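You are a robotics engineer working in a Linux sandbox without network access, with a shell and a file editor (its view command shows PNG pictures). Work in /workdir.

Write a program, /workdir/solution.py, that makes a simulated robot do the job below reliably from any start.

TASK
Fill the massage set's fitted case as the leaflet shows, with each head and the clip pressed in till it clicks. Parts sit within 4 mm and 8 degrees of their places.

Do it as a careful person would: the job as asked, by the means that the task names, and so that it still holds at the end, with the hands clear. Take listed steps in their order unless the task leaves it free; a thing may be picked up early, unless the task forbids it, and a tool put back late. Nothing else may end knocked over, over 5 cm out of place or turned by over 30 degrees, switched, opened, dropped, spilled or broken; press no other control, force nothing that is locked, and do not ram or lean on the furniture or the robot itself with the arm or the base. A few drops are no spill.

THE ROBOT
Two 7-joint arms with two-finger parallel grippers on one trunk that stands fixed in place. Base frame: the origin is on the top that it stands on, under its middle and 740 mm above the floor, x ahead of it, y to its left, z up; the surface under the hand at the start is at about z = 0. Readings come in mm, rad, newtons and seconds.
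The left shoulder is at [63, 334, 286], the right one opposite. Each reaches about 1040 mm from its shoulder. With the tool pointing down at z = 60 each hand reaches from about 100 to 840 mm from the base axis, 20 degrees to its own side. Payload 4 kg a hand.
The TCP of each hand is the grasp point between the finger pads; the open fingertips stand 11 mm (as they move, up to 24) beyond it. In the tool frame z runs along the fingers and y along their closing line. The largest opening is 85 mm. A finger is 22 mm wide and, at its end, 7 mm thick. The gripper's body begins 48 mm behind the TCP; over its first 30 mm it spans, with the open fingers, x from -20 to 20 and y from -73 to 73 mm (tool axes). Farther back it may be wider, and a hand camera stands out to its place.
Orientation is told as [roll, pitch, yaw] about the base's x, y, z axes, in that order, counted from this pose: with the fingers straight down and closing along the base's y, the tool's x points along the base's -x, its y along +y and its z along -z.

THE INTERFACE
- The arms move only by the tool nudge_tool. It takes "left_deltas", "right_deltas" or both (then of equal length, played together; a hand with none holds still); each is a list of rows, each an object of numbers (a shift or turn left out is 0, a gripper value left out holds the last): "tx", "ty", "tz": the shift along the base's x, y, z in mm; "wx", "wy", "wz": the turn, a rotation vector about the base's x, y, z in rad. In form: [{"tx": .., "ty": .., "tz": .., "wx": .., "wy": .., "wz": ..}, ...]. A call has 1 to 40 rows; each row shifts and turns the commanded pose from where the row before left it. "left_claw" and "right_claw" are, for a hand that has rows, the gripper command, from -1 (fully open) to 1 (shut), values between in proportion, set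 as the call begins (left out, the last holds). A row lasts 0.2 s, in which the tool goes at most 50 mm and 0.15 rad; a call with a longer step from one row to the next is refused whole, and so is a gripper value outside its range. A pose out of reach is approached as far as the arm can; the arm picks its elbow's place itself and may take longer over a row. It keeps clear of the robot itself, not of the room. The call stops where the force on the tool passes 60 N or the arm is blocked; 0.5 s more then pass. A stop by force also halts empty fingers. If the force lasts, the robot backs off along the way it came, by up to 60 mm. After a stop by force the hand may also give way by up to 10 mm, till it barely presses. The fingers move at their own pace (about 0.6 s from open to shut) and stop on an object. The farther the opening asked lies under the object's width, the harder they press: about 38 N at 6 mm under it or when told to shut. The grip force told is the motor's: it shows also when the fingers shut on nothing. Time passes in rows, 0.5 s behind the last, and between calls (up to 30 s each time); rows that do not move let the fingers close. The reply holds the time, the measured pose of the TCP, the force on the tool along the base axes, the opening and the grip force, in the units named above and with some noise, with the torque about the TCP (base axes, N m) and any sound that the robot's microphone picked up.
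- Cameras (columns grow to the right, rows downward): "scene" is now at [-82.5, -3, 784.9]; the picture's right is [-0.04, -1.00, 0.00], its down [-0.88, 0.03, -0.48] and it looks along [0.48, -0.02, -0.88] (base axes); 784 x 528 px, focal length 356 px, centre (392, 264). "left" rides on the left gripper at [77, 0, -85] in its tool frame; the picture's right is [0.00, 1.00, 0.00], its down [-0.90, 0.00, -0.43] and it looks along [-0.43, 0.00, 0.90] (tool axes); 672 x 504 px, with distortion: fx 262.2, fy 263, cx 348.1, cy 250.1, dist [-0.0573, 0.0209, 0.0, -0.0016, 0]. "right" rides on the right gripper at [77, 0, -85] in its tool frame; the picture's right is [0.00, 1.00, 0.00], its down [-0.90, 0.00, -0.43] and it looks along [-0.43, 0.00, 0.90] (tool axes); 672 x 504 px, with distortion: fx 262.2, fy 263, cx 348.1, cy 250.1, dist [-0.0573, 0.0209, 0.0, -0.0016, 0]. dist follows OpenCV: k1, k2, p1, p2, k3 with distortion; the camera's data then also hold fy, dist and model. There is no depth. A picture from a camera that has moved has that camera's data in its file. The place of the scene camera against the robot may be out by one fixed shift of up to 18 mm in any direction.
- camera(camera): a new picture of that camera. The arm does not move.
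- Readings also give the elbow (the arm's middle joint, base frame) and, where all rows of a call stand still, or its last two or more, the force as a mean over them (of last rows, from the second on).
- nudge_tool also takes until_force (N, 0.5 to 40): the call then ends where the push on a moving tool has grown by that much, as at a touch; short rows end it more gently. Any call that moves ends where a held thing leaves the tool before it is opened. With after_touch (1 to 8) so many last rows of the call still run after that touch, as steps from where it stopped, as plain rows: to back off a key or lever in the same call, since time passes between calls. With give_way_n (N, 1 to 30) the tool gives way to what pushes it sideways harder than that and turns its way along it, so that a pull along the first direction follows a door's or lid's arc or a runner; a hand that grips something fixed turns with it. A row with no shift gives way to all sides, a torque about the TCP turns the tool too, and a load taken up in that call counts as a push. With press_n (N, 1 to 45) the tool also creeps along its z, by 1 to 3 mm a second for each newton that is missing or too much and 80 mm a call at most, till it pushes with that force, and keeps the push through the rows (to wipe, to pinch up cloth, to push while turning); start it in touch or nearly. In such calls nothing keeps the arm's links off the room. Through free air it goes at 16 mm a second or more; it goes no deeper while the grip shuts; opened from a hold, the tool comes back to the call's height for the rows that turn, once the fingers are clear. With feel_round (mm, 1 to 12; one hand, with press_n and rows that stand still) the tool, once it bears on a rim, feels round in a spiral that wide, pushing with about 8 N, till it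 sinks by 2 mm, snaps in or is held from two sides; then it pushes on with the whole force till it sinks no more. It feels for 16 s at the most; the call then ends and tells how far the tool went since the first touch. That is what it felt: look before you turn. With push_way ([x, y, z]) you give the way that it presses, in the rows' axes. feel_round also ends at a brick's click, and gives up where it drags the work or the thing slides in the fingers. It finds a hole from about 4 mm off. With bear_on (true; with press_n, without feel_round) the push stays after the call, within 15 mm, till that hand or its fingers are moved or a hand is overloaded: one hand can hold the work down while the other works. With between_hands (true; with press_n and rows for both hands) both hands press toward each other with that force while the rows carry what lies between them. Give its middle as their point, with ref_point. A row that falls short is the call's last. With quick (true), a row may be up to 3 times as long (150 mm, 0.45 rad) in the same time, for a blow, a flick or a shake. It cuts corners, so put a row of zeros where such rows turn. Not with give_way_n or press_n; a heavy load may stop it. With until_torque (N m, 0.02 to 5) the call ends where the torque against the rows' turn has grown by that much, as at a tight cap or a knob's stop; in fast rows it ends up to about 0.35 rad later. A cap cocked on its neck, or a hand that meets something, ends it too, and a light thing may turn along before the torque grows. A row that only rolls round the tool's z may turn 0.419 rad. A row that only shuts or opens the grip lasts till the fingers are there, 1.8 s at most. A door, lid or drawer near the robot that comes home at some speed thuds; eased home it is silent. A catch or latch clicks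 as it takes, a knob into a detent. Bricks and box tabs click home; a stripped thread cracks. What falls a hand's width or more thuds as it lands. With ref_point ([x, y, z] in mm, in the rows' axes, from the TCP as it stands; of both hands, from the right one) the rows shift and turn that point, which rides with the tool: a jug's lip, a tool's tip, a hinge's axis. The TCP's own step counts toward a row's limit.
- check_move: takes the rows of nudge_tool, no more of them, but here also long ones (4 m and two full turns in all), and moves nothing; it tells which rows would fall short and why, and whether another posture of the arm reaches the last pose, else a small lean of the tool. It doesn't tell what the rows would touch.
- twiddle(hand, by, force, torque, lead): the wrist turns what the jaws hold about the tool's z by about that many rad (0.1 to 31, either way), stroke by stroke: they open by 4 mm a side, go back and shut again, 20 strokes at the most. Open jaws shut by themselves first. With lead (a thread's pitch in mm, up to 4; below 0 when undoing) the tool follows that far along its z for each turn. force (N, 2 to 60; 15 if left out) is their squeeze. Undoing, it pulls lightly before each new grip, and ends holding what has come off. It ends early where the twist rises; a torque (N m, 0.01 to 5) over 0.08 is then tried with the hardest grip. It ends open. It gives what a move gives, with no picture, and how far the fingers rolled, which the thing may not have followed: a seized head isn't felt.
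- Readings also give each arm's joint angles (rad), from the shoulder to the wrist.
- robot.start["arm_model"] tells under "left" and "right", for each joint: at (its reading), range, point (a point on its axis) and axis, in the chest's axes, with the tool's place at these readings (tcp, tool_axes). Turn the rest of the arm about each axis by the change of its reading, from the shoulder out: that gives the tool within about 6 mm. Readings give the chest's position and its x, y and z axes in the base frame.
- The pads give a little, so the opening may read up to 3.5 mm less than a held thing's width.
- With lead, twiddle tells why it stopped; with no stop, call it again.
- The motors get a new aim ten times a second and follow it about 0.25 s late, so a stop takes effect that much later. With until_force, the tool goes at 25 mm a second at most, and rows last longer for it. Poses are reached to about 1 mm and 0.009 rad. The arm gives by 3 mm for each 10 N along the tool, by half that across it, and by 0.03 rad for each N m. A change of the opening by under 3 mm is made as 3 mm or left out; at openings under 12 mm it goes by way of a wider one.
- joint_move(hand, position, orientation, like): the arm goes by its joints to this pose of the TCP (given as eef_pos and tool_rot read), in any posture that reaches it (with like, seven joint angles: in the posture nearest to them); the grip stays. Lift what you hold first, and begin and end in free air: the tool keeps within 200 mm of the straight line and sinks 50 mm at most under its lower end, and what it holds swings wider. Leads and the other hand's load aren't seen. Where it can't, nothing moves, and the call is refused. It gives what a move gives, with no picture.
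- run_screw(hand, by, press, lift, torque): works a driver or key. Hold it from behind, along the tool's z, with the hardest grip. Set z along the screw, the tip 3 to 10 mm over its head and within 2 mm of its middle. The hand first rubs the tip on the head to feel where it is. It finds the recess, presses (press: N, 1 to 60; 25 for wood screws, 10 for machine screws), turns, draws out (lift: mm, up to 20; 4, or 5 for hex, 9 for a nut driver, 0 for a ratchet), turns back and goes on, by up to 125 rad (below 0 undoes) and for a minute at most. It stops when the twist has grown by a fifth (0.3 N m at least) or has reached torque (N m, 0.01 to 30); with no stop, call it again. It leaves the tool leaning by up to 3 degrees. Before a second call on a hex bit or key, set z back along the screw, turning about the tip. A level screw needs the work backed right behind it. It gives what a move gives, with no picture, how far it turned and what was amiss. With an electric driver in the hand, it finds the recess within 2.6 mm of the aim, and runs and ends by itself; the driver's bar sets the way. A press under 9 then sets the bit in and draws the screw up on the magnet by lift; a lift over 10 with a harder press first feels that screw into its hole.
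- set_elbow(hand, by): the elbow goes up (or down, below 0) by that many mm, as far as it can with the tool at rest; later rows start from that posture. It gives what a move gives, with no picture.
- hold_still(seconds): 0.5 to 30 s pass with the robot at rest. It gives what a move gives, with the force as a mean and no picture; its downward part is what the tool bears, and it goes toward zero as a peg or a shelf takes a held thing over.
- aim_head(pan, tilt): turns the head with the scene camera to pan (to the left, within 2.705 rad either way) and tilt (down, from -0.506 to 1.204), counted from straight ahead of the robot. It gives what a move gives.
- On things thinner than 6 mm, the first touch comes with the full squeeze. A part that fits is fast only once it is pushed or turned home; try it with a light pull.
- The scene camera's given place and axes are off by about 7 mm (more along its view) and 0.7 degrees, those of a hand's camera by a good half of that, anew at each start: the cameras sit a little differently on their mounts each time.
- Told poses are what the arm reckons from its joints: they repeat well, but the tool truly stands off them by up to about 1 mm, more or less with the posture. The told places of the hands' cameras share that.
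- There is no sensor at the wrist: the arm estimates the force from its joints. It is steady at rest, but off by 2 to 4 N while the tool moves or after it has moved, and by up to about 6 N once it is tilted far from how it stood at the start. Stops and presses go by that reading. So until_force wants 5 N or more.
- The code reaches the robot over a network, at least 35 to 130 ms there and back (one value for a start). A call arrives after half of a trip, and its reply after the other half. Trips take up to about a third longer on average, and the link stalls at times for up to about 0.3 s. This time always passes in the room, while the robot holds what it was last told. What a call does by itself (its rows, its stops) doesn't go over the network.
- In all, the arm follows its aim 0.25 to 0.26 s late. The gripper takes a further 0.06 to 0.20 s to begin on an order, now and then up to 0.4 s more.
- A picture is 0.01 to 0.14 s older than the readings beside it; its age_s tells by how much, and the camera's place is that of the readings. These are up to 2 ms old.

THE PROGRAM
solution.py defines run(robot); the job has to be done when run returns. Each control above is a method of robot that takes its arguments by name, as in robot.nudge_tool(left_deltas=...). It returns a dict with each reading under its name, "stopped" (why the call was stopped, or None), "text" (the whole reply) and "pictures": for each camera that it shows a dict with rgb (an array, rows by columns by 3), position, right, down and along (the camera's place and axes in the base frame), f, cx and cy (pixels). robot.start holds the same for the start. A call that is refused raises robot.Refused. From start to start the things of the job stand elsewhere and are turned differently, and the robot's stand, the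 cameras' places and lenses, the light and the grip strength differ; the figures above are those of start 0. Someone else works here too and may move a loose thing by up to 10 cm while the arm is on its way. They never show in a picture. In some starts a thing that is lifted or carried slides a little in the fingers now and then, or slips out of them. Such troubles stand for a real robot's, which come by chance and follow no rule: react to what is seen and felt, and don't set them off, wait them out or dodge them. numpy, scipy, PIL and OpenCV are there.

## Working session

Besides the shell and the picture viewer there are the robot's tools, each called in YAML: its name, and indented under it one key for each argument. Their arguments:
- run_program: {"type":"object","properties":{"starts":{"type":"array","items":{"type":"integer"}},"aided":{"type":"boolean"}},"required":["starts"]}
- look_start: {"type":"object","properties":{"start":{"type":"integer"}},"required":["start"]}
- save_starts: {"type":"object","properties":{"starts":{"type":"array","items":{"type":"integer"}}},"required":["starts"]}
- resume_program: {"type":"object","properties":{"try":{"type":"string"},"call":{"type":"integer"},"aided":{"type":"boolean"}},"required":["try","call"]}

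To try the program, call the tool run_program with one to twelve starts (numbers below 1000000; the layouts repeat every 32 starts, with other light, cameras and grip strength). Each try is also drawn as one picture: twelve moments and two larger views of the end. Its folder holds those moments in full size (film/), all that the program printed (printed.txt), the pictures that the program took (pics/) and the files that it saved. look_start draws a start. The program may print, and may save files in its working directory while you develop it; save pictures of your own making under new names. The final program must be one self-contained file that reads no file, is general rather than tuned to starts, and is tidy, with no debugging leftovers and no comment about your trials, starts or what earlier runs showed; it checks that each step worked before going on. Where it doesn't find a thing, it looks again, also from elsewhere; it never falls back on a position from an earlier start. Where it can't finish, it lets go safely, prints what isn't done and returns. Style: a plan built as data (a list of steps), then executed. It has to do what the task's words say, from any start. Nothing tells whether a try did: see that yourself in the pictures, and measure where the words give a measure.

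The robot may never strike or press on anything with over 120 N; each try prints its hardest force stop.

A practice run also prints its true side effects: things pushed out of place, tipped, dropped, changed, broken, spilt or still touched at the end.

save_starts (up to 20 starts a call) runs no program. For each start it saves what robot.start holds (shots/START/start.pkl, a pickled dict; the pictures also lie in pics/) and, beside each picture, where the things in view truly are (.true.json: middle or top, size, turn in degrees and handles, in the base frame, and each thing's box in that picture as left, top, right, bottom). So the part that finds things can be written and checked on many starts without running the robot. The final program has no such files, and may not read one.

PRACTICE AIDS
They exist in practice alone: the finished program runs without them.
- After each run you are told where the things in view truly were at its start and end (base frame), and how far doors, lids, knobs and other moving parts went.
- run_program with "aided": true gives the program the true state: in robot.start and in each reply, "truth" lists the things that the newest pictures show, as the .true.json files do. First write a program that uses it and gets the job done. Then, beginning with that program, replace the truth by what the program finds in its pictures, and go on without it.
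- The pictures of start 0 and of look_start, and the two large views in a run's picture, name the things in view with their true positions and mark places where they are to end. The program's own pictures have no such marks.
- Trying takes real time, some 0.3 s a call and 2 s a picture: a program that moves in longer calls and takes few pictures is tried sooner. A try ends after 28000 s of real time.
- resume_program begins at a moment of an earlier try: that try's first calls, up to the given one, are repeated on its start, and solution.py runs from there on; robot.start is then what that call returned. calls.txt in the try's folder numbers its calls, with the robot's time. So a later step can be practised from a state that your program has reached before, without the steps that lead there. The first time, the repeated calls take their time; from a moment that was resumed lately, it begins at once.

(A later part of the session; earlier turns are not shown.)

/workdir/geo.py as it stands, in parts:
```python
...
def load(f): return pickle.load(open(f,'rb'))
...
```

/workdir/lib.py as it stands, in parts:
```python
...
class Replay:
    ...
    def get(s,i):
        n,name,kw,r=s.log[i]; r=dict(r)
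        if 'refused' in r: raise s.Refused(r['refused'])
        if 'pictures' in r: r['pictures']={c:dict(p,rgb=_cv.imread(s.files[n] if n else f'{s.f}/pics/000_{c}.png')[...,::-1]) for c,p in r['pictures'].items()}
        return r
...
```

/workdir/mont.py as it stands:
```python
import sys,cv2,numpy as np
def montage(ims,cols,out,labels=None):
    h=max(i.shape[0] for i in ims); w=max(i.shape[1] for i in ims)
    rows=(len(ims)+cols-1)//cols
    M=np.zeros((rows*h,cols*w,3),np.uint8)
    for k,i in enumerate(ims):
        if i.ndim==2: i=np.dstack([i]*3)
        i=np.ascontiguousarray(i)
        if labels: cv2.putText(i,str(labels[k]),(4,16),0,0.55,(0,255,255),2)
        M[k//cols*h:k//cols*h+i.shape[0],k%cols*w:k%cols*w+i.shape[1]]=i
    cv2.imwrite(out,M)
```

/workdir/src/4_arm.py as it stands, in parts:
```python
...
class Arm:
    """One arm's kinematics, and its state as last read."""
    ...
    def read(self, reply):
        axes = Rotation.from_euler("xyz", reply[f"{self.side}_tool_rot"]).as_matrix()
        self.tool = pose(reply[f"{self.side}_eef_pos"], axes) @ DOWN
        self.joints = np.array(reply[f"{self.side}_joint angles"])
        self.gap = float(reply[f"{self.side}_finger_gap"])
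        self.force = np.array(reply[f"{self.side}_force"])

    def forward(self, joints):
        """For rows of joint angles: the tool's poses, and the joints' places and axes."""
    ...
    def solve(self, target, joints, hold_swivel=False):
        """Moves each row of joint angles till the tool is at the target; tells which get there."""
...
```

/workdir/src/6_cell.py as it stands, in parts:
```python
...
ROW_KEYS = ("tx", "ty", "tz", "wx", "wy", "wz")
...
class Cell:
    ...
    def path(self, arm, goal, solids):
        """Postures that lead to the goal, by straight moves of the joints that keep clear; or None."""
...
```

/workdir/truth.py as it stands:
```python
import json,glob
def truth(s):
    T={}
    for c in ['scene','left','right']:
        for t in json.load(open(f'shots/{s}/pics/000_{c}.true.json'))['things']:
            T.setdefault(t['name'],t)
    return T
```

```bash
cd /workdir && ls runs | head -50; ls runs/004*/pics | head -30; cat brief.py; cat ov.py; cat lib.py | head -120
```

```text
002_start1
004_start1
005_start1
006_start1
007_start1
008_start1
009_start1
010_start0
010_start4
010_start8
011_start1
012_start1
012_start2
013_start1
013_start2
014_start1
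015_start0
015_start3
015_start4
015_start5
015_start6
015_start7
000_left.json
000_left.png
000_right.json
000_right.png
000_scene.json
000_scene.png
003_left.json
003_left.png
005_left.json
005_left.png
008_left.json
008_left.png
010_left.json
010_left.png
013_left.json
013_left.png
015_left.json
015_left.png
017_left.json
017_left.png
020_left.json
020_left.png
022_left.json
022_left.png
024_left.json
024_left.png
028_left.json
028_left.png
import sys,glob,re
for a in sys.argv[1:]:
  for f in sorted(glob.glob(f'/workdir/runs/{a}*/printed.txt')):
    out=[];cur=None
    for l in open(f):
        l=l.rstrip()
        if '=====' in l: cur=[l.split()[-1]+':']; out.append(cur); continue
        if cur is None:
            if 'stock' in l: print(f.split('/')[-2],re.sub(r"['{}]",'',l[l.index('stock'):]))
            elif 'park' not in l: print('  ',l[:200])
            continue
        if ' stroke ' in l: cur.append(l.split()[3][0].upper()+l.split('lean ')[1].split()[0])
        elif 'handover' in l: cur.append('x')
        elif ' feel ' in l and "'force': 10" in l: cur.append('b'+l.split()[-1])
        elif ' feel ' in l and "'force': 6" in l: cur.append('down')
        elif ' feel ' in l and 'force' in l: cur.append('p'+l.split("'force': ")[1][:2])
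        elif 'heard' in l: cur.append(re.search(r'heard: ([\w ,]+)',l).group(1))
        elif 'first touch' in l: cur.append('round'+l[l.index('touch: ')+7:l.index(']')+1].replace(' ',''))
        elif 'SEAT' in l: cur.append('seat'+l[l.index('('):l.index(')')+1]+l[l.index(' err')+4:].replace('  ',' '))
        elif 'REFUSED' in l: cur.append('refused')
        elif 'FIND' in l: cur.append('FIND')
        elif ' found ' in l: cur.append('found'+l[l.index(' [',5):l.index('{')]+'tilt'+l.split("'tilt': ")[1].split(',')[0] if '{' in l else 'found?')
        elif ' load ' in l and ' +' in l: cur.append('slip?'+l[l.rindex(' [',0,l.index(' err')):l.index(' gap')].replace('  ',' '))
        elif not l.startswith(('[',' ')): cur.append('<'+l[:90]+'>')
    for c in out: print('  ',' '.join(c)[:700])
# ov.py FOLDER n1 n2 ... : overlays of recorded fits
from lib import *
def draw(folder,ns,size=480,z=4):
    R=Replay(folder); rec=pickle.load(open(R.f+'/rec.pkl','rb')); c=Cell(R); ims=[]
    for i,(n,name,kw,r) in enumerate(R.log):
        if 'left_eef_pos' in r:
            for a in c.arms.values(): a.read(r)
        if n not in ns: continue
        (cam,p),=R.get(i)['pictures'].items(); v=c.view(cam,p); rs=[x for x in rec if x[0]==n]
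        if not rs: ims.append(cv2.resize(show(v),(size,size*3//4))); continue
        v.eye=rs[0][4]; P=[x for x in rs if x[1]!='case']; C=[x for x in rs if x[1]=='case']
        if not P: ims.append(cv2.resize(show(v),(size,size*3//4))); continue
        part,T=PARTS[P[-1][2]],P[-1][3]; mid=carry(T,part.middle); cc=v.project(mid); zz=min(z,size/2.3/part.size/v.scale(mid))
        M=np.array([[zz,0,size/2-cc[0]*zz],[0,zz,size/2-cc[1]*zz]]); im=cv2.warpAffine(show(v),M,(size,size),flags=cv2.INTER_CUBIC)
        e=part_edges(part,T,v,2.5)
        for q,m in zip(v.project(e.points),e.matched()): cv2.circle(im,tuple(np.round(M@[*q,1]).astype(int)),1,(255,255,255) if m else (255,0,255),-1)
        for x in C[-1:]:
            for q in v.project(carry(x[3],FOAM_EDGES[0])): cv2.circle(im,tuple(np.round(M@[*q,1]).astype(int)),1,(0,255,0),-1)
        cv2.putText(im,f'{folder[-2:]} {n}',(4,18),0,.6,(0,255,255),2); ims.append(im)
    return ims
if __name__=='__main__':
    ims=[]; f=None; ns=[]
    for a in sys.argv[1:]+['end']:
        if a.isdigit(): ns.append(int(a)); continue
        if f: ims+=draw(f,ns)
        f,ns=a,[]
    montage(ims,4,'tmp/a.png'); print(len(ims))
import glob,pickle,time,sys
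exec(compile(''.join(open(f).read() for f in sorted(glob.glob('/workdir/src/[0-9]*.py'))),'solution','exec'))
from mont import montage
from truth import truth
np.set_printoptions(precision=2,suppress=True,linewidth=200)
OFF=dict(ball=180,flat=180,bullet=180,cushion=180,dome=180,fork=270,wedge=270,clip=270,gun=0,battery=0,charger=0,bottle=0)
def tname(T,n): 
    r=[t for k,t in T.items() if n in k.split()]; return r[0] if r else None
def start(s): return pickle.load(open(f'/workdir/shots/{s}/start.pkl','rb'))
def show(v): return np.clip(v.rgb[...,::-1]**.7*160,0,255).astype(np.uint8).copy()
def overlay(part,T,v,z=4,size=400,others=()):
    e=part_edges(part,T,v,2.5,others); c=v.project(carry(T,part.middle)); z=min(z,size/2.3/part.size/v.scale(carry(T,part.middle)))
    M=np.array([[z,0,size/2-c[0]*z],[0,z,size/2-c[1]*z]]); im=cv2.warpAffine(show(v),M,(size,size),flags=cv2.INTER_CUBIC)
    for q,m in zip(v.project(e.points),e.matched()): cv2.circle(im,tuple(np.round(M@[*q,1]).astype(int)),1,(255,255,255) if m else (255,0,255),-1)
    return im
def start_views(s):
    st=start(s); arms=[Arm(h,st) for h in('left','right')]; B=STAND+[b for a in arms for b in a.boxes()]
    return [View(st['pictures'][c],c,np.eye(4),B) for c in('scene','left','right')]
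def yawof(T): return np.degrees(np.arctan2(T[1,0],T[0,0]))
import cv2 as _cv
class Replay:
    """Feeds a logged run back to the program."""
    class Refused(Exception): pass
    def __init__(s,folder):
        s.f=glob.glob(f'/workdir/runs/{folder}*')[0]; s.log=pickle.load(open(s.f+'/log.pkl','rb')); s.i=0; fs=sorted((f for f in glob.glob(s.f+'/pics/*.png') if '/000_' not in f),key=lambda f:int(f.split('/')[-1].split('_')[0])); s.files=dict(zip([n for n,a,k,r in s.log if a=='camera'][::-1],fs[::-1])); s.start=s.get(0); s.truth={}; s.n=0
    def get(s,i):
        n,name,kw,r=s.log[i]; r=dict(r)
        if 'refused' in r: raise s.Refused(r['refused'])
        if 'pictures' in r: r['pictures']={c:dict(p,rgb=_cv.imread(s.files[n] if n else f'{s.f}/pics/000_{c}.png')[...,::-1]) for c,p in r['pictures'].items()}
        return r
    def __getattr__(s,name):
        def f(**kw):
            s.i+=1; s.n=s.i
            if s.i>=len(s.log) or s.log[s.i][1]!=name: raise SystemExit(f'replay differs at {s.i}: {name}')
            return s.get(s.i)
        return f
def logged_views(folder,upto=10**9):
    """A Cell and all views of a run (uncalibrated), with the last truth seen for each thing."""
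    R=Replay(folder); c=Cell(R); V=[]; T={}
    for i,(n,name,kw,r) in enumerate(R.log):
        if n>upto: break
        if 'refused' in r: continue
        r=R.get(i)
        if 'left_eef_pos' in r:
            for a in c.arms.values(): a.read(r)
        for t in r.get('truth') or []: T[t['name']]=t
        for cam,p in r.get('pictures',{}).items(): V.append(c.view(cam,p)); V[-1].n=n
    return c,V,T
def calibrated(folder,upto=10**9):
    """Cell, views (dict by call number) calibrated on the survey, and the truth per call."""
    f=glob.glob(f'/workdir/runs/{folder}*')[0]
    c,V,T=logged_views(folder,upto); log=pickle.load(open(f+'/log.pkl','rb'))
    end=min([n for n,a,k,r in log if a=='nudge_tool']+[10**9])
    S=[v for v in V if v.n<end]
    c.case=levelled(find_case(V[0] if V[0].camera=='scene' else [v for v in V if v.camera=='scene'][0]).pose)
    for _ in range(2): c.case,fx=calibrate(c.case,S)
    for v in V: v.eye=v.told@fx[v.camera]
    c.fixes.update(fx)
    return c,{v.n:v for v in V},{n:{t['name']:t for t in r.get('truth') or []} for n,a,k,r in log}
def true_pose(n,t):
    p=PARTS[n]; rest=p.rests[0] if t['tilt']>45 or len(p.rests)==1 else np.eye(4)
    T=p.resting(t['centre'][:2],t['yaw']+OFF[n],rest); T[2,3]+=t['foot_top_z'][0]; return T
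```

```bash
cd /workdir && python -c "
from mont import montage
import cv2,glob
fs=sorted(glob.glob('runs/004_start1/pics/*_left.png'))[1:]
ims=[cv2.imread(f) for f in fs]
for im,f in zip(ims,fs): cv2.putText(im,f[-12:-9],(5,25),0,.8,(0,255,255),2)
montage([cv2.resize(i,(448,336)) for i in ims],4,'tmp/a.png')
"
```

```text
(no output)
```

View /workdir/tmp/a.png

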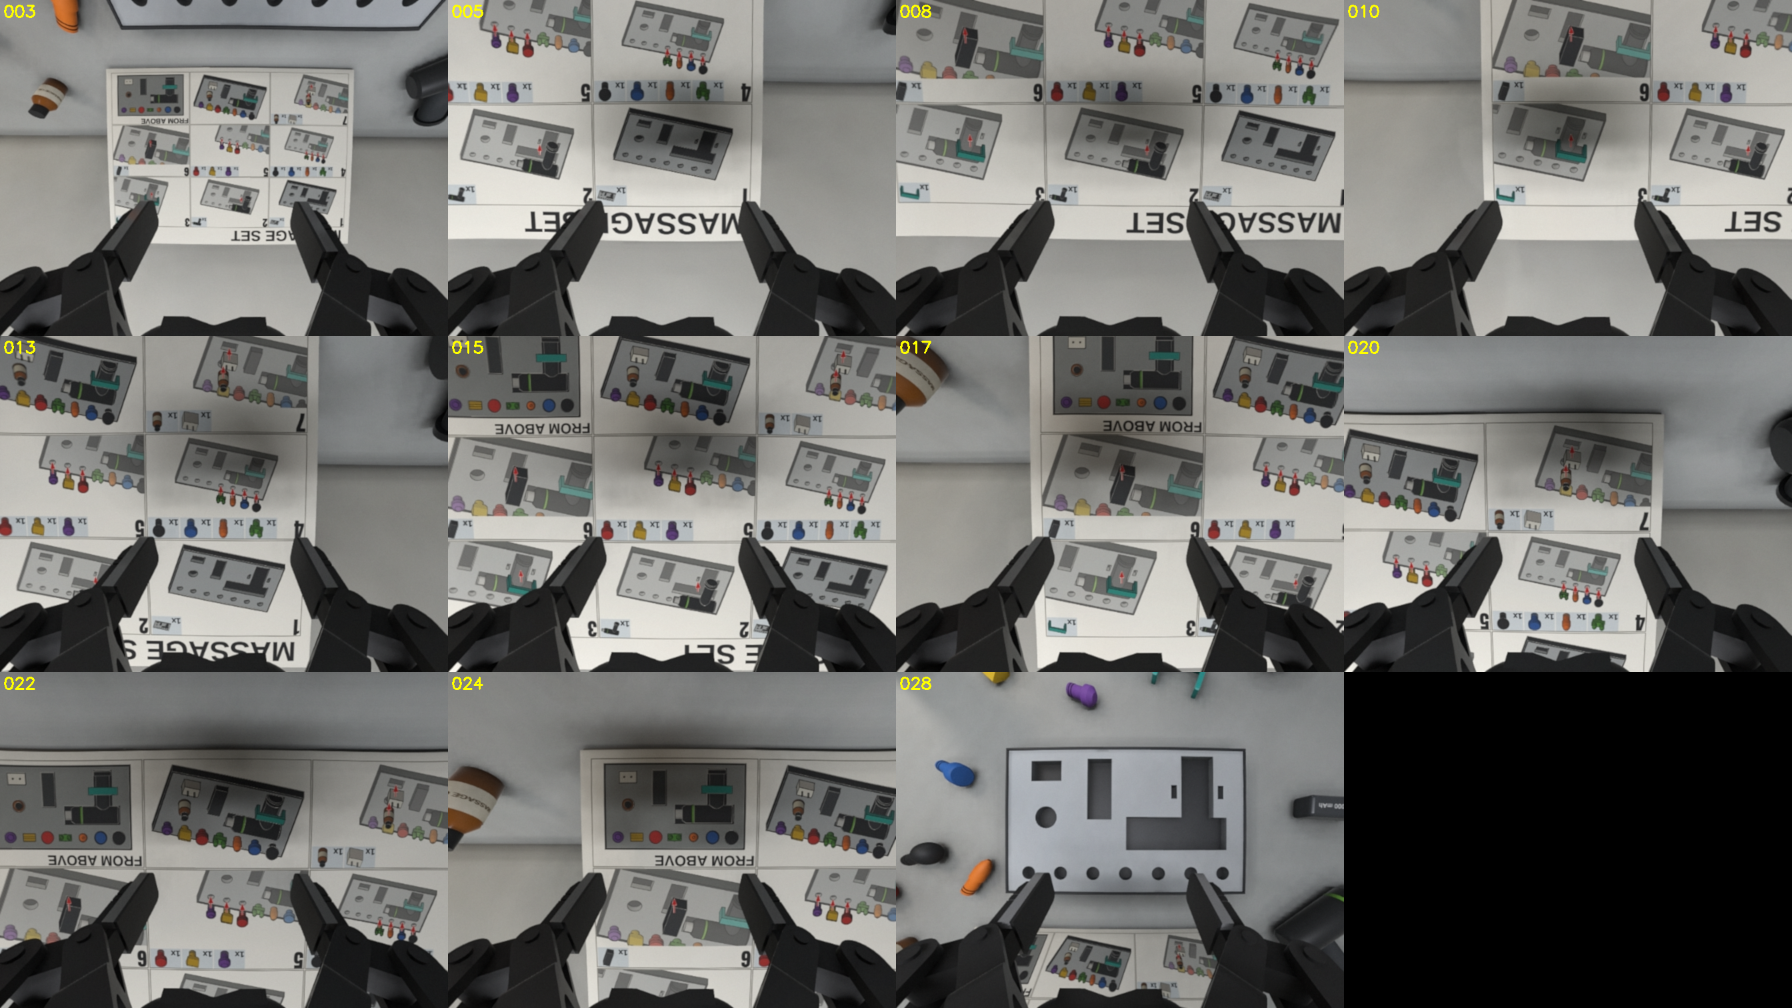

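```bash
cd /workdir && awk '/===== ball/,/===== flat/' runs/015_start7/printed.txt | cut -c1-260; python brief.py 015 | cut -c1-420
```

```text
[94 205s] ===== ball
[94 205s] stroke left ball at [ 142. -248.   31.] lean 15 w 20 cost 5.5
[97 217s]  refit (1.00 n112 1.0/0.2) [-0.3  0.9  0.4]
[100 222s]  refit (0.88 n141 0.8/0.1) [-0.6  0.2  0.4]
[104 227s] handover [370.  28. 158.] [ 43.   2.  12.  13. -78. -10.]
[109 246s]  load 2 (0.10 n8 0.0/0.0) (1.00 n75 1.8/3.2) [ 0.1  0.3 -1.4 -0.8 -0.6 -3. ] err [0.  0.8 0.6] tilt 40/40 gap 20.1
[118 256s]  load 2 (0.68 n72 0.0/0.0) (1.00 n105 0.7/0.5) [-0.1 -0.1 -0.4  0.3 -0.4  0. ] err [-0.6  1.5  1.8] tilt 40/40 gap 37.6
[118 256s] stroke right ball at [452.  24.  66.] lean 1 w 38 cost 0.3
[118 256s] park left
[121 265s]  load 1 (0.39 n23 0.0/0.0) (0.98 n61 1.0/0.3) [ 0.1  1.  -0.4  0.1  0.2  0.1] err [-0.3 -2.2  0.7] tilt 0/0 gap 37.6
[127 272s]  feel {'force': 10, 'step': 3} miss [-0.07 -0.28 28.49] gap 37.6 True bottom 27.6
   TEXT 128 nudge_tool ['the right tool went since the first touch: [-0.1, 0.2, -10.2]', 'stopped in row 2 (right hand): it sank and bears again, or is held from two sides; the commanded pose is now the measured one']
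[129 277s]  feel {'force': 18, 'step': 2} miss [ 1.    1.2  12.49] gap 37.6 True bottom 16.4
[130 280s]  feel {'force': 30, 'step': 2} miss [-0.2  -0.3  18.24] gap 37.6 True bottom 14.5
[137 291s]  feel {} miss [ 0.67  0.13 14.22] gap 0.0 True None
   TEXT 138 nudge_tool ['heard: snap']
[138 294s]  feel {'force': 40, 'step': 2} miss [ 2.5   2.6  23.56] gap 0.0 False None
ball: the right hand fell short by 10 mm and 1 degrees
[142 298s] stroke right ball at [452.  23.  65.] lean 0 w 38 cost 0.1
[145 302s]  refit (0.90 n66 1.8/1.9) [ 0.7 -0.6 -1. ]
[148 306s]  refit (0.65 n41 1.4/1.9) [ 0.  -1.8 -0.9]
   TEXT 150 nudge_tool ['heard: pop']
[151 311s] stroke right ball at [452.  23.  65.] lean 0 w 38 cost 0.1
[153 312s]  load 1 (0.32 n19 0.0/0.0) (0.97 n56 2.7/2.4) [-0.9  0.7 -0.7  0.8 -2.3  0.2] err [-0.8 -1.9  0.1] tilt 2/3 gap 37.6
[159 319s]  feel {'force': 10, 'step': 3} miss [-0.35  0.19 28.62] gap 37.6 True bottom 27.6
   TEXT 160 nudge_tool ['the right tool went since the first touch: [0.9, 0.2, -9.9]', 'stopped in row 2 (right hand): it sank and bears again, or is held from two sides; the commanded pose is now the measured one']
[161 324s]  feel {'force': 18, 'step': 2} miss [ 0.8   0.9  12.69] gap 37.6 True bottom 16.9
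[162 327s]  feel {'force': 30, 'step': 2} miss [ 0.3  -0.1  19.84] gap 37.6 True bottom 16.6
[169 338s]  feel {} miss [ 0.45  0.37 17.06] gap 0.0 True None
[170 341s]  feel {'force': 40, 'step': 2} miss [ 4.    2.7  24.26] gap 0.0 False None
ball: the right hand fell short by 13 mm and 1 degrees
[174 345s] stroke right ball at [452.  23.  65.] lean 0 w 38 cost 0.1
[177 349s]  refit (0.89 n68 2.4/2.1) [-0.8 -2.  -5.9]
[179 353s]  feel {} miss [-1.06 -1.   -0.54] gap 57.8 False None
[180 353s]  refit (0.55 n36 2.3/2.2) [-2.1 -3.9 -5.8]
[183 358s] stroke right ball at [451.  23.  66.] lean 0 w 38 cost 0.1
[185 359s]  load 1 (0.17 n10 0.0/0.0) (0.35 n15 5.9/5.3) (0.96 n54 8.6/6.3) +9 [ 2.7  0.4 -8.3  0.7 -6.4  0.5] err [ 0.  -1.1  2.1] tilt 7/6 gap 37.6
[185 359s] stroke right ball at [448.  24.  57.] lean 6 w 38 cost 0.3
[187 363s]  load 1 (0.98 n54 0.0/0.0) (1.00 n56 0.5/0.6) [-0.  0. -0. -0. -0.  0.] err [-0.2 -0.6  1.5] tilt 0/0 gap 37.6
[193 371s]  feel {'force': 10, 'step': 3} miss [ 0.83  0.01 18.57] gap 37.6 True bottom 18.6
   TEXT 194 nudge_tool ['heard: snap']
[194 373s]  feel {'force': 18, 'step': 2} miss [-0.2   0.    8.49] gap 37.6 False bottom 13.8
[199 378s]  SEAT ball None (1.00 n53 0.6/0.2) click True err [-1.1  0.3 -0. ] tilt 1
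[199 378s] ===== flat
015_start0 stock gun: 1, clip: 1, ball: 1, flat: 2, bullet: 3, fork: 1, cushion: 1, wedge: 1, dome: 3, battery: 1, charger: 1, bottle: 1 clutter 14
   gun: L0 L0 slip? [-1.4 -0.2 3.4 -1.3 4.8 0.5] err [-1.  0. -3.9] tilt 5/0 b9.4 seat(1.00 n50 0.3/0.4) [-0.5 0.5 0. ] tilt 0
   clip: R0 x refused L2 b13.5 snap p18 seat(1.00 n160 1.6/2.8) [-0.7 -0.8 -0. ] tilt 0
   ball: R15 x L1 b28.0 round[0.2,0.8,-10.5] snap p18 seat(1.00 n28 0.8/0.4) [ 0.2 -0.2 -0. ] tilt 1
   flat: L30 x R1 b17.7 snap p18 seat(0.94 n65 2.5/0.5) [ 0.2 -0.7 0. ] tilt 1
   bullet: L0 x R2 b16.6 snap p18 seat(1.00 n47 1.2/1.1) [ 0.2 -0.3 0. ] tilt 1
   fork: R15 x L1 refused b15.6 snap p18 seat(1.00 n79 1.0/1.7) [-0.8 0.2 0. ] tilt 1
   cushion: R15 x L1 b27.0 round[0.1,0.0,-5.8] snap p18 seat(1.00 n84 0.9/0.8) [ 0.2 -0.3 0. ] tilt 0
   wedge: R15 x L0 b17.8 snap p18 seat(1.00 n69 1.9/3.4) [-0.8 -0.8 0. ] tilt 0
   dome: R15 x L0 b18.1 snap p18 seat(0.98 n49 1.0/0.3) [-0.8 -0.4 0.5] tilt 0
   battery: L0 <battery: the battery is not where it was> FIND found [ 2.1  2.8 -0.6] tilt0 L15 L15 b12.6 seat(1.00 n23 0.9/1.2) [-0.6 -0.4 -0.5] tilt 0
   charger: R0 R0 slip? [-0.3 -0.2 -0.2 -0. -2.8 -0.2] err [0.1 1.1 0.8] tilt 3/0 b27.7 round[-0.9,2.8,-14.8] seat(0.96 n90 2.3/1.1) [ 0.7 -0.6 0. ] tilt 0
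   bottle: R0 R0 b28.2 round[-1.9,2.0,-14.8] seat(0.98 n55 1.4/1.1) [ 1.  0.4 -0.5] tilt 0 <The case is filled.> <calls 447 clock 836.6 real 490 cpu 72>
015_start3 stock gun: None, clip: 1, ball: 1, flat: 1, bullet: 2, fork: 1, cushion: 0, wedge: 1, dome: 2, battery: 1, charger: 2, bottle: 2 clutter 30
   gun: FIND found [ 100.6 -253.    30. ] tilt0 L0 <gun: the gun is not where it was> FIND <gun: the gun is not in sight> FIND found [-1.  -0.6  0. ] tilt0 <Stopping: there is no way on for the gun.> <Not in the case: gun, clip, ball, flat, bullet, fork, cushion, wedge, dome, battery, charg> <calls 105 clock 222.1 real 264 cpu 101>
015_start4 stock gun: 1, clip: 1, ball: 1, flat: 1, bullet: 1, fork: 1, cushion: 1, wedge: 1, dome: 1, battery: 1, charger: 1, bottle: 1 clutter 29
   gun: L0 L0 b12.4 seat(1.00 n54 0.9/0.6) [ 2.4 -0.9 -0. ] tilt 0
   clip: R0 x L0 b14.4 snap p18 seat(1.00 n157 0.8/0.8) [ 0.4 -0.5 -0. ] tilt 0
   ball: R15 x L0 b17.9 snap p18 seat(1.00 n47 0.4/0.2) [ 0.4 -0.6 -0. ] tilt 1
   flat: R0 x L1 b28.4 round[-0.2,0.0,-10.4] snap p18 seat(1.00 n67 1.3/1.1) [ 0.4 -0.6 0. ] tilt 1
   bullet: R0 x L0 b16.7 snap p18 seat(1.00 n46 0.2/0.8) [0.3 0.4 0. ] tilt 1
   fork: R0 x L1 b16.9 snap p18 seat(1.00 n80 1.6/1.4) [0.3 0.4 0. ] tilt 1
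   cushion: R0 x L1 b17.1 snap p18 seat(1.00 n79 1.3/0.3) [ 0.3 -0.6 0. ] tilt 0
   wedge: L0 x R1 b18.2 snap p18 seat(1.00 n70 0.6/1.2) [ 0.3 -0.6 -0. ] tilt 0
   dome: R15 x L0 b18.8 snap p18 seat(0.98 n50 1.2/0.6) [ 0.2 -0.6 0.5] tilt 0
   battery: L0 L0 b26.8 round[-3.3,-1.9,-14.9] <battery: the battery does not show in its place> FIND found [ 2.8  0.7 17.3] tilt0 L0 <battery: the battery is not where it was> FIND found [-0.2  0.8 17.1] tilt0 R0 <battery: the battery is not where it was> FIND <battery: the battery is not in sight> FIND found [-1.1 -0.8 17.5] tilt0 R0 <battery: the battery is not where it was> FIND found [-2.8  0.7 17.4] tilt0 L0 <b
015_start5 stock gun: 5, clip: 2, ball: 1, flat: 1, bullet: 1, fork: 1, cushion: 1, wedge: 1, dome: 1, battery: 1, charger: 0, bottle: 1 clutter 24
   gun: R0 R0 R0 b17.4 seat(1.00 n21 0.8/1.6) [ 0.6 -0. -1. ] tilt 7
   clip: L0 <clip: the left hand was stopped: stopped in row 3 (left hand): the held thing left the too> <clip: the clip slipped out of the fingers> FIND found [-4.3  0.1 13. ] tilt180 L0 <clip: the clip is not where it was> FIND <clip: the clip is not in sight> FIND <clip: the clip is not in sight> FIND <clip: the clip is not in sight> FIND <clip: the clip is not in sight> FIND <clip: the clip is not in sight> FIND 
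015_start6 stock gun: 2, clip: 2, ball: 2, flat: 2, bullet: 1, fork: 1, cushion: 1, wedge: 2, dome: 1, battery: 1, charger: 1, bottle: 2 clutter 30
   gun: L15 L15 slip? [-2.8 -0.1 1.  1. 13.7 -0.6] err [-0.1 1.9 -0.4] tilt 14/15 L29 slip? [-7.5 0.8 -7.4 3.3 12.3 -0.5] err [-9.4 -5.9 18. ] tilt 13/32 down L15 <gun: the gun is not where it was> FIND found [-1.5 -0.6 -0. ] tilt0 L15 L15 down L15 L16 down L15 L15 down L15 L16 down L15 <gun: the left hand was stopped: stopped in row 3 (left hand): the held thing left the tool> <gun: the gun slipped out of the finger
015_start7 stock gun: 1, clip: 1, ball: 1, flat: 1, bullet: 1, fork: 1, cushion: 1, wedge: 1, dome: 0, battery: 1, charger: 1, bottle: 1 clutter 14
   gun: R0 R0 b12.8 seat(1.00 n37 0.9/1.3) [-0.  0.9 -0. ] tilt 0
   clip: R0 x L0 b14.1 snap p18 seat(1.00 n157 1.0/1.7) [-0.1 0.3 -0. ] tilt 0
   ball: L15 x R1 b27.6 round[-0.1,0.2,-10.2] p18 p30 snap p40 <ball: the right hand fell short by 10 mm and 1 degrees> R0 pop R0 b27.6 round[0.9,0.2,-9.9] p18 p30 p40 <ball: the right hand fell short by 13 mm and 1 degrees> R0 R0 slip? [ 2.7 0.4 -8.3 0.7 -6.4 0.5] err [ 0. -1.1 2.1] tilt 7/6 R6 b18.6 snap p18 seat(1.00 n53 0.6/0.2) [-1.1 0.3 -0. ] tilt 1
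   flat: R0 x L0 b18.1 snap p18 seat(1.00 n66 2.1/0.7) [-0.  0.3 0. ] tilt 1
   bullet: L0 x R1 snap b14.3 p18 seat(1.00 n47 0.5/0.5) [0. 1.3 0. ] tilt 1
   fork: R0 x L1 slip? [ 0. -0. -0. 0. -0. -0.] err [-0.7 1.  0.8] tilt 0/0 b27.7 round[-0.1,0.1,-5.1] snap p18 seat(1.00 n83 1.4/0.3) [ 0.  0.3 -0. ] tilt 0
   cushion: R21 x L0 b18.1 snap p18 seat(1.00 n82 1.0/0.9) [ 0.1 0.3 -0. ] tilt 0
   wedge: R0 x refused L0 b28.2 round[-0.3,1.9,-10.7] snap p18 seat(1.00 n69 1.0/2.7) [0.1 0.3 0. ] tilt 0
   dome: R15 <Stopping: there is no way on for the dome.> R15 down <Not in the case: dome, battery, charger, bottle.> <calls 416 clock 744.4 real 448 cpu 72>
```

```bash
cd /workdir && cat > tmp/f.py <<'E'
import pickle,sys,numpy as np
np.set_printoptions(precision=2,suppress=True,linewidth=220)
f,side,a,b=sys.argv[1],sys.argv[2],int(sys.argv[3]),int(sys.argv[4]); nm=sys.argv[5] if len(sys.argv)>5 else None
for n,name,kw,r in pickle.load(open(f'runs/{f}/log.pkl','rb')):
    if a<=n<=b:
        t=[x for x in r.get('truth') or [] if nm and nm in x['name']]
        s=f"{n} {name[:6]} "
        if f'{side}_eef_pos' in r: s+=f"{r[side+'_eef_pos']} rot {np.degrees(r[side+'_tool_rot']).round(1)} F {r[side+'_force']} M {r[side+'_moment']} gap {r[side+'_finger_gap']}"
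        if t and name=='camera': s+=f" TRUE {t[0]['centre']} tilt {t[0]['tilt']} z {t[0].get('foot_top_z')}"
        print(s)
E
python tmp/f.py 015_start7 right 125 145 ball; python tmp/f.py 015_start7 right 157 177 ball;  python tmp/f.py 015_start7 right 191 199 ball
```

```text
125 camera  TRUE [453.0, 25.0, 67.0] tilt 0 z [34.0, 100.0]
126 nudge_ [453.0, 23.2, 87.3] rot [   0.4    0.1 -135. ] F [0.9, 0.0, -0.4] M [0.27, 0.17, -0.06] gap 37.6
127 nudge_ [452.2, 22.8, 80.7] rot [   0.4    0.1 -134.5] F [0.5, -1.6, -0.6] M [0.25, 0.14, -0.14] gap 37.6
128 nudge_ [452.4, 23.0, 70.3] rot [   0.3    0.4 -134.5] F [-0.5, 0.0, 0.7] M [0.25, -0.11, -0.08] gap 37.6
129 nudge_ [453.4, 24.2, 69.5] rot [   0.2    1.  -134.4] F [0.7, 1.2, 0.8] M [0.43, -0.08, -0.04] gap 37.6
130 nudge_ [453.2, 23.9, 67.6] rot [   0.5    1.1 -134.4] F [1.6, 0.8, 0.1] M [0.2, 0.06, -0.02] gap 37.6
131 nudge_ [452.8, 22.9, 67.6] rot [   0.2    0.4 -134.4] F [-0.1, -0.4, -1.3] M [0.21, 0.17, 0.0] gap 50.5
132 nudge_ [452.5, 23.2, 91.0] rot [   0.2    0.5 -134.4] F [0.7, -0.4, -1.4] M [0.24, -0.02, -0.17] gap 50.5
133 nudge_ [451.2, 22.3, 160.5] rot [   0.2    0.5 -134.4] F [-0.8, 0.7, 0.1] M [0.12, -0.18, 0.0] gap 50.5
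134 nudge_ [450.1, 22.4, 160.4] rot [   0.2    0.5 -134.5] F [0.1, -0.7, 0.5] M [0.31, 0.12, -0.11] gap 0.0
135 nudge_ [451.6, 23.3, 160.1] rot [   0.5    1.1 -134.5] F [0.0, 0.1, 0.8] M [0.17, 0.01, -0.12] gap 0.0
136 nudge_ [451.6, 23.3, 160.4] rot [   0.5    1.1 -134.5] F [0.1, 0.2, 0.7] M [0.16, 0.02, -0.13] gap 0.0
137 nudge_ [452.1, 23.3, 104.2] rot [   0.5    1.1 -134.4] F [0.6, -0.9, 0.8] M [0.37, -0.05, -0.19] gap 0.0
138 nudge_ [454.6, 25.9, 101.9] rot [   0.7    2.1 -134.4] F [-5.4, -6.7, 38.7] M [0.27, 0.16, -0.18] gap 0.0
139 nudge_ [453.3, 24.6, 102.1] rot [   0.6    1.7 -134.4] F [-0.9, -1.6, 13.7] M [0.33, -0.11, -0.12] gap 0.0
140 nudge_ [451.5, 23.2, 106.5] rot [   0.7    1.2 -134.4] F [0.6, -1.0, 0.1] M [0.29, -0.16, -0.11] gap 0.0
141 nudge_ [451.8, 23.7, 120.9] rot [   0.7    1.3 -134.4] F [-0.3, -0.7, -0.6] M [0.27, -0.11, -0.19] gap 0.0
142 nudge_ [451.8, 23.8, 160.4] rot [   0.7    1.3 -134.4] F [-1.1, -1.0, -0.8] M [0.39, -0.24, -0.18] gap 0.0
143 nudge_ [452.0, 23.9, 160.8] rot [   0.7    1.3 -134.4] F [-1.1, -0.9, -0.6] M [0.39, -0.25, -0.19] gap 58.1
144 joint_ [451.6, 23.7, 165.7] rot [   0.     0.  -134.9] F [-1.2, -0.6, -0.1] M [0.3, -0.34, -0.15] gap 58.1
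145 camera  TRUE [453.0, 24.0, 46.0] tilt 4 z [11.0, 80.0]
157 camera  TRUE [452.0, 24.0, 66.0] tilt 1 z [33.0, 100.0]
158 nudge_ [451.8, 23.2, 87.7] rot [   0.7    2.5 -135. ] F [0.5, -1.2, -1.0] M [0.32, 0.08, -0.06] gap 37.6
159 nudge_ [451.6, 23.2, 80.2] rot [   0.7    2.4 -134.9] F [0.0, -0.1, -0.2] M [0.19, 0.04, -0.01] gap 37.6
160 nudge_ [453.1, 23.8, 70.1] rot [   0.7    2.7 -134.9] F [1.3, 0.3, 0.7] M [0.18, 0.01, -0.09] gap 37.6
161 nudge_ [453.9, 24.7, 69.5] rot [   0.6    3.3 -134.9] F [1.4, 1.0, 0.0] M [0.26, -0.02, -0.09] gap 37.6
162 nudge_ [454.2, 24.6, 69.2] rot [   0.6    3.3 -134.9] F [0.8, -0.2, 1.7] M [0.27, 0.1, -0.09] gap 37.6
163 nudge_ [452.8, 24.2, 68.2] rot [   0.7    2.8 -134.9] F [0.9, -1.4, -1.7] M [0.5, 0.02, -0.1] gap 50.5
164 nudge_ [452.6, 23.0, 91.2] rot [   0.7    2.8 -134.9] F [-0.2, 0.0, -0.4] M [0.2, 0.03, -0.18] gap 50.5
165 nudge_ [453.6, 24.8, 91.3] rot [   0.5    3.3 -134.9] F [-1.2, -0.3, -1.4] M [0.18, -0.14, -0.09] gap 50.5
166 nudge_ [451.3, 22.9, 159.8] rot [   0.5    3.4 -134.9] F [0.9, -0.6, -0.9] M [0.19, 0.14, -0.14] gap 50.5
167 nudge_ [451.3, 22.9, 159.1] rot [   0.5    3.4 -134.9] F [-0.3, 0.2, -0.7] M [0.11, -0.05, -0.13] gap 0.0
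168 nudge_ [451.3, 22.9, 159.1] rot [   0.5    3.4 -134.9] F [-0.4, 0.1, -0.6] M [0.12, -0.06, -0.13] gap 0.0
169 nudge_ [451.2, 22.9, 107.0] rot [   0.5    3.3 -134.9] F [-0.7, -0.9, 0.7] M [0.2, 0.14, 0.04] gap 0.0
170 nudge_ [455.2, 25.6, 105.4] rot [   0.8    4.8 -134.9] F [-4.4, -4.7, 38.8] M [0.05, -0.03, 0.02] gap 0.0
171 nudge_ [454.2, 25.4, 106.0] rot [   0.7    4.6 -134.9] F [0.8, 1.2, 17.9] M [0.24, -0.19, 0.01] gap 0.0
172 nudge_ [449.8, 21.5, 107.3] rot [   0.5    3.4 -134.9] F [0.0, 0.0, 0.8] M [0.23, 0.21, -0.05] gap 0.0
173 nudge_ [450.4, 22.5, 120.4] rot [   0.5    3.4 -134.9] F [-1.4, -1.0, -0.1] M [0.24, -0.17, -0.06] gap 0.0
174 nudge_ [451.9, 23.3, 159.8] rot [   0.5    3.4 -134.9] F [-0.5, 0.1, -0.9] M [0.32, -0.11, -0.22] gap 0.0
175 nudge_ [452.1, 23.3, 159.7] rot [   0.5    3.4 -134.9] F [-0.4, 0.1, -0.6] M [0.33, -0.09, -0.22] gap 57.8
176 joint_ [452.0, 23.3, 165.3] rot [   0.1    0.  -134.9] F [-0.6, -0.2, -0.9] M [0.21, -0.28, -0.09] gap 57.8
177 camera  TRUE [455.0, 26.0, 51.0] tilt 8 z [16.0, 87.0]
191 camera  TRUE [452.0, 23.0, 65.0] tilt 0 z [32.0, 98.0]
192 nudge_ [447.8, 23.1, 79.2] rot [   0.9    6.6 -179.3] F [-0.8, -0.7, -0.6] M [0.19, -0.15, 0.04] gap 37.6
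193 nudge_ [448.9, 23.0, 63.7] rot [   0.9    6.7 -179.4] F [0.4, -0.5, 0.8] M [0.29, -0.33, -0.03] gap 37.6
194 nudge_ [448.7, 23.0, 58.9] rot [   1.     7.  -179.4] F [-2.5, -4.3, 15.2] M [-0.05, -0.21, -0.01] gap 37.6
195 nudge_ [448.4, 22.9, 59.1] rot [   1.1    7.1 -179.4] F [-0.7, -0.1, 0.0] M [0.1, -0.22, -0.01] gap 50.2
196 nudge_ [448.2, 22.5, 73.8] rot [   0.8    6.7 -179.5] F [-0.8, -0.2, -0.4] M [0.27, -0.09, -0.33] gap 50.2
197 nudge_ [448.2, 23.6, 83.0] rot [   0.8    6.7 -179.5] F [-0.7, 0.3, 0.5] M [0.03, -0.05, -0.17] gap 50.2
198 nudge_ [447.8, 23.0, 152.6] rot [   0.8    6.7 -179.4] F [0.4, -0.2, -0.6] M [0.31, 0.13, -0.15] gap 50.2
199 camera  TRUE [453.0, 23.0, 45.0] tilt 1 z [12.0, 79.0]
```

```bash
cd /workdir && cat > tmp/k.py <<'E'
import sys; sys.path.insert(0,'/workdir')
from lib import *
from scipy.optimize import nnls
A=[];B=[];D=[]
for f in sorted(glob.glob('runs/01[345]*/log.pkl')):
    log=pickle.load(open(f,'rb')); st=log[0][3]
    if 'arm_model' not in st: continue
    arms={s:Arm(s,st) for s in('left','right')}; prev=None
    for n,name,kw,r in log:
        if 'left_eef_pos' not in r: continue
        if name=='nudge_tool' and prev is not None and prev['stopped'] and not r['stopped'] and 'until_force' in kw:
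            s='left' if 'left_deltas' in kw else 'right'; a=arms[s]; F=np.array(r[s+'_force']); M=np.array(r[s+'_moment'])
            if F[2]>8:
                a.read(prev); T0=a.tool; F0=np.array(prev[s+'_force']); M0=np.array(prev[s+'_moment']); a.read(r); d=np.sum([[x.get(k,0) for k in ROW_KEYS] for x in kw[s+'_deltas']],0)
                e=np.r_[a.tool[:3,3]-T0[:3,3]-d[:3],Rotation.from_matrix(a.tool[:3,:3]@T0[:3,:3].T).as_rotvec()-d[3:]]
                t,p,ax=a.forward(a.joints[None]); J=np.c_[np.cross(ax[0],t[0,:3,3]-p[0])/1000,ax[0]]
                tau=J@np.r_[F-F0,M-M0]; W=np.array([1000]*3+[150]*3)
                A.append((J*tau[:,None]).T*W[:,None]); B.append(e*np.r_[1,1,1,150,150,150]); D.append((f,n,F,J))
A=np.array(A);B=np.array(B); print(len(A))
x,_=nnls(A.reshape(-1,7),B.ravel()); print(1/np.maximum(x,1e-6))
for K in([600,600,600,600,250,150,50],[400]*4+[200,100,50],1/np.maximum(x,1e-6)):
    x=1/np.array(K,float); s=(A@x).ravel()@B.ravel()/((A@x)**2).sum(); print(K,s,((A@x*s-B)).std(0),B.std(0))
for a,b,d in list(zip(A,B,D))[:14]: print(d[0][5:16],d[1],d[2],b,a@x)
K=np.array([600,600,600,600,250,150,50.])
for d in D[:14]:
    J=d[3]; print((J.T@(J@np.r_[0,0,10,0,0,0]/K))*np.r_[1000,1000,1000,57,57,57])
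E
python tmp/k.py
```

```text
0
[1000000. 1000000.       1.       1.       1.       1.       1.]Traceback (most recent call last):
  File "/workdir/tmp/k.py", line 22, in <module>
    x=1/np.array(K,float); s=(A@x).ravel()@B.ravel()/((A@x)**2).sum(); print(K,s,((A@x*s-B)).std(0),B.std(0))
                              ~^~
ValueError: matmul: Input operand 1 has a mismatch in its core dimension 0, with gufunc signature (n?,k),(k,m?)->(n?,m?) (size 7 is different from 0)
```

```bash
cd /workdir && python - <<'E'
import pickle
log=pickle.load(open('runs/015_start7/log.pkl','rb'))
for n,name,kw,r in log:
    if n in(127,137,138,193,194): print(n,name,{k:(v if 'delt' not in k else (len(v),v[0])) for k,v in kw.items()},repr(r['stopped']),'|',[l for l in r['text'].split('\n') if not l.startswith(('left','right','chest','head','truth'))])
print(log[0][3].keys())
E
```

```text
127 nudge_tool {'right_deltas': (12, {'tx': 0.0, 'ty': 0.0, 'tz': -2.848313010665733, 'wx': 0.0, 'wy': 0.0, 'wz': 0.0}), 'until_force': 10} "stopped in row 6 (right hand): the force on the tool changed by as much as was asked; the commanded pose now lies on the row's line, as far along as the tool got" | ['clock: 271.6', "stopped in row 6 (right hand): the force on the tool changed by as much as was asked; the commanded pose now lies on the row's line, as far along as the tool got"]
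137 nudge_tool {'right_deltas': (15, {'tx': 0.0, 'ty': 0.0, 'tz': -4.672771764606341, 'wx': 0.0, 'wy': 0.0, 'wz': 0.0}), 'until_force': 8} "stopped in row 14 (right hand): the force on the tool changed by as much as was asked; the commanded pose now lies on the row's line, as far along as the tool got" | ['clock: 291.4', "stopped in row 14 (right hand): the force on the tool changed by as much as was asked; the commanded pose now lies on the row's line, as far along as the tool got"]
138 nudge_tool {'right_deltas': (13, {'tx': 0.0, 'ty': 0.0, 'tz': -1.9890109890109893, 'wx': 0.0, 'wy': 0.0, 'wz': 0.0}), 'until_force': 40} None | ['clock: 294.5', 'heard: snap']
193 nudge_tool {'right_deltas': (12, {'tx': 0.0, 'ty': 0.0, 'tz': -2.841225256004082, 'wx': 0.0, 'wy': 0.0, 'wz': 0.0}), 'until_force': 10} "stopped in row 9 (right hand): the force on the tool changed by as much as was asked; the commanded pose now lies on the row's line, as far along as the tool got" | ['clock: 370.6', "stopped in row 9 (right hand): the force on the tool changed by as much as was asked; the commanded pose now lies on the row's line, as far along as the tool got"]
194 nudge_tool {'right_deltas': (7, {'tx': 0.0, 'ty': 0.0, 'tz': -1.8979591836734693, 'wx': 0.0, 'wy': 0.0, 'wz': 0.0}), 'until_force': 18} None | ['clock: 372.6', 'heard: snap']
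dict_keys(['stopped', 'text', 'clock', 'left_eef_pos', 'left_tool_rot', 'left_force', 'left_moment', 'left_finger_gap', 'left_grasp_force', 'left_joint angles', 'left_elbow', 'right_eef_pos', 'right_tool_rot', 'right_force', 'right_moment', 'right_finger_gap', 'right_grasp_force', 'right_joint angles', 'right_elbow', 'chest position', 'chest axes', 'head pan, tilt', 'truth', 'pictures', 'arm_model'])
```

```bash
cd /workdir && python - <<'E'
s=open('tmp/k.py').read()
s=s.replace("A=np.array(A);B","        prev=r\nA=np.array(A);B")
open('tmp/k.py','w').write(s)
E
python tmp/k.py
```

```text
17
[1000000.       452.15    1265.02 1000000.       336.5      158.73 1000000.  ]
[600, 600, 600, 600, 250, 150, 50] 1.0742883737618656 [1.95 2.07 2.11 0.81 0.69 0.36] [1.07 1.73 6.36 0.94 0.97 0.27]
[400, 400, 400, 400, 200, 100, 50] 0.7178915684761364 [1.92 2.04 2.12 0.8  0.7  0.35] [1.07 1.73 6.36 0.94 0.97 0.27]
[1000000.       452.15    1265.02 1000000.       336.5      158.73 1000000.  ] 0.9999161215293412 [0.72 0.72 2.33 0.73 0.53 0.26] [1.07 1.73 6.36 0.94 0.97 0.27]
013_start1/ 171 [-4.7 -3.1 30. ] [ 0.7   5.9  23.3   2.85 -0.46  0.56] [ 1.11  5.89 23.52  3.63 -1.79 -0.05]
013_start2/ 193 [-5.8 -5.5 31.8] [ 0.5   3.8  23.9   1.95 -0.03 -0.9 ] [ 1.43  3.27 28.98  2.95 -1.6  -0.11]
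015_start0/ 246 [ 1.5  5.6 17.2] [-0.1   0.1  10.09  0.    0.    0.  ] [ 0.34  0.73  5.78 -0.22 -0.28 -0.1 ]
015_start0/ 325 [-3.   3.7 17.4] [-0.1   0.1   8.69  0.    0.    0.  ] [ 0.2  -0.88  7.39 -0.9  -0.57  0.  ]
015_start0/ 364 [-1.9  4.  15. ] [ 0.1   0.1   8.39 -0.   -0.   -0.15] [-0.13  0.07  6.56 -0.37 -0.33 -0.01]
015_start4/ 127 [-3.5  1.5 18.6] [-0.1   0.1   8.29 -0.   -0.3  -0.  ] [ 0.12  0.11  5.06  0.07 -0.6   0.02]
015_start4/ 234 [-5.1  3.2 15.6] [0.2  0.   9.69 0.   0.3  0.01] [-1.82  0.63  4.33  0.19  0.45  0.02]
015_start4/ 270 [-4.5  7.3 17.8] [ 0.   -0.2   8.89  0.6  -0.3  -0.  ] [ 0.22  0.86  6.19  0.08 -0.61 -0.05]
015_start4/ 314 [-3.3 -4.7 13.3] [-0.1   0.    8.69  0.15  0.15  0.  ] [-0.45 -0.48  8.4   0.2  -0.23  0.02]
015_start4/ 351 [-3.7  5.3 15.1] [ 0.   -0.3   8.69 -0.   -0.3   0.3 ] [-0.86  0.6   5.97 -0.04 -0.02 -0.05]
015_start7/ 138 [-5.4 -6.7 38.7] [ 2.5   2.6  23.56  1.61 -2.21 -0.01] [ 2.18  1.81 21.41  2.45 -2.95  0.03]
015_start7/ 170 [-4.4 -4.7 38.8] [ 4.    2.7  24.26  2.34 -3.39  0.1 ] [ 5.01  4.1  22.61  3.7  -4.47  0.1 ]
015_start7/ 194 [-2.5 -4.3 15.2] [-0.2   0.    8.49 -0.29 -0.75 -0.04] [ 0.68 -0.47  6.96  0.22 -0.64 -0.07]
015_start7/ 234 [-1.1  3.8 15.9] [ 0.2   0.1   8.69 -0.    0.15  0.  ] [ 0.11  0.67  7.69 -0.16 -0.47  0.02]
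[ 3.01  4.27  8.25  0.77 -0.58 -0.02]
[ 2.5   3.84  9.32  0.78 -0.51  0.01]
[ 1.4  -2.96  3.8  -0.52 -0.25 -0.  ]
[ 2.22 -3.09  4.83 -0.55 -0.41 -0.  ]
[ 2.52 -2.99  5.48 -0.54 -0.47 -0.01]
[ 3.26  0.21  3.39  0.04 -0.57 -0.01]
[ 3.19 -0.99  3.65 -0.17 -0.56 -0.01]
[ 3.12 -1.37  3.95 -0.23 -0.56 -0.01]
[ 2.93  3.26  7.23  0.61 -0.57  0.  ]
[ 3.13 -2.18  4.89 -0.39 -0.57 -0.  ]
[ 2.93  2.75  5.82  0.53 -0.59  0.01]
[ 3.21  3.    5.95  0.57 -0.64  0.01]
[ 3.34  3.07  5.57  0.55 -0.58  0.03]
[ 2.88 -2.69  5.62 -0.49 -0.53 -0.01]
```

```bash
cd /workdir && cat >> tmp/k.py <<'E'
print('-----')
from scipy.optimize import least_squares
K0=np.array([600,600,600,600,250,150,50.])
def pred(K):
    out=[]
    for b,d in zip(B,D):
        J=d[3]; C=J.T@(J/K[:,None]); w=np.linalg.solve(C,b/np.r_[1000,1000,1000,150,150,150]); out.append(w)
    return np.array(out)
Fs=np.array([d[2] for d in D])
def res(x): p=pred(K0*np.exp(x)); return np.r_[(p[:,:3]-Fs).ravel(),p[:,3:].ravel()*4,x*2]
x=least_squares(res,np.zeros(7)).x; print(K0*np.exp(x)); 
for K in (K0,K0*np.exp(x)):
    p=pred(K); print((p[:,:3]-Fs).std(0),(p[:,:3]-Fs).mean(0))
for f,q,r in zip(Fs,p,pred(K0)): print(f,q,r[:3])
E
python tmp/k.py | sed -n '/-----/,$p'
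```

```text
-----
[ 78.02 327.71 457.34  11.28  25.78  90.97  10.25]
[16.42 27.42  5.36] [12.31 -4.55 10.54]
[3.55 2.92 5.23] [-1.11 -3.03 -5.16]
[-4.7 -3.1 30. ] [ -8.65 -11.23  18.85   1.17  -0.7    0.01] [11.52  9.43 38.7 ]
[-5.8 -5.5 31.8] [-5.94 -9.52 15.38  0.27  0.2  -0.02] [45.34 72.93 39.58]
[ 1.5  5.6 17.2] [-2.18  4.34 19.15  0.76  0.32  0.02] [ 1.08 -3.5  36.68]
[-3.   3.7 17.4] [-2.41  3.28 13.38  0.54  0.39 -0.  ] [ 2.43 -2.75 25.85]
[-1.9  4.  15. ] [-2.31  2.78 11.08  0.46  0.44 -0.02] [ 4.54 -4.2  21.95]
[-3.5  1.5 18.6] [-5.12 -0.27 18.17 -0.08  0.31 -0.  ] [-2.82  0.58 33.91]
[-5.1  3.2 15.6] [-3.15  1.05 19.81  0.31  1.72  0.01] [12.11 -2.47 39.07]
[-4.5  7.3 17.8] [-4.1   0.91 16.41  0.88  0.51  0.08] [ 1.72 -6.69 31.27]
[-3.3 -4.7 13.3] [-2.41 -2.75  8.64 -0.31  0.41  0.02] [ 7.02  6.09 17.77]
[-3.7  5.3 15.1] [-4.08  2.37 12.91  0.36  0.09  0.06] [-0.33 -2.42 24.95]
[-5.4 -6.7 38.7] [-12.17 -10.78  26.12   0.99  -1.31  -0.01] [ 0.12  1.94 54.16]
[-4.4 -4.7 38.8] [-15.34 -13.8   26.47   2.24  -2.71   0.  ] [-14.51 -12.15  52.36]
[-2.5 -4.3 15.2] [-4.37 -3.03 12.25 -0.34 -0.2  -0.1 ] [-8.52 -0.42 22.06]
[-1.1  3.8 15.9] [-2.17  2.18 11.18  0.56  0.78 -0.01] [ 8.39 -6.18 22.58]
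[-2.8  4.7 15.3] [-1.19  1.7   8.77  0.91  0.91 -0.04] [ 13.81 -13.79  19.02]
[-0.3  0.3 11.9] [ 4.29 -5.43  7.41  3.87  3.06 -0.  ] [ 49.34 -63.11  22.27]
[-2.2  3.1 12.4] [-0.2   0.17  6.28  1.41  0.93  0.01] [ 25.33 -37.13  16.99]
```

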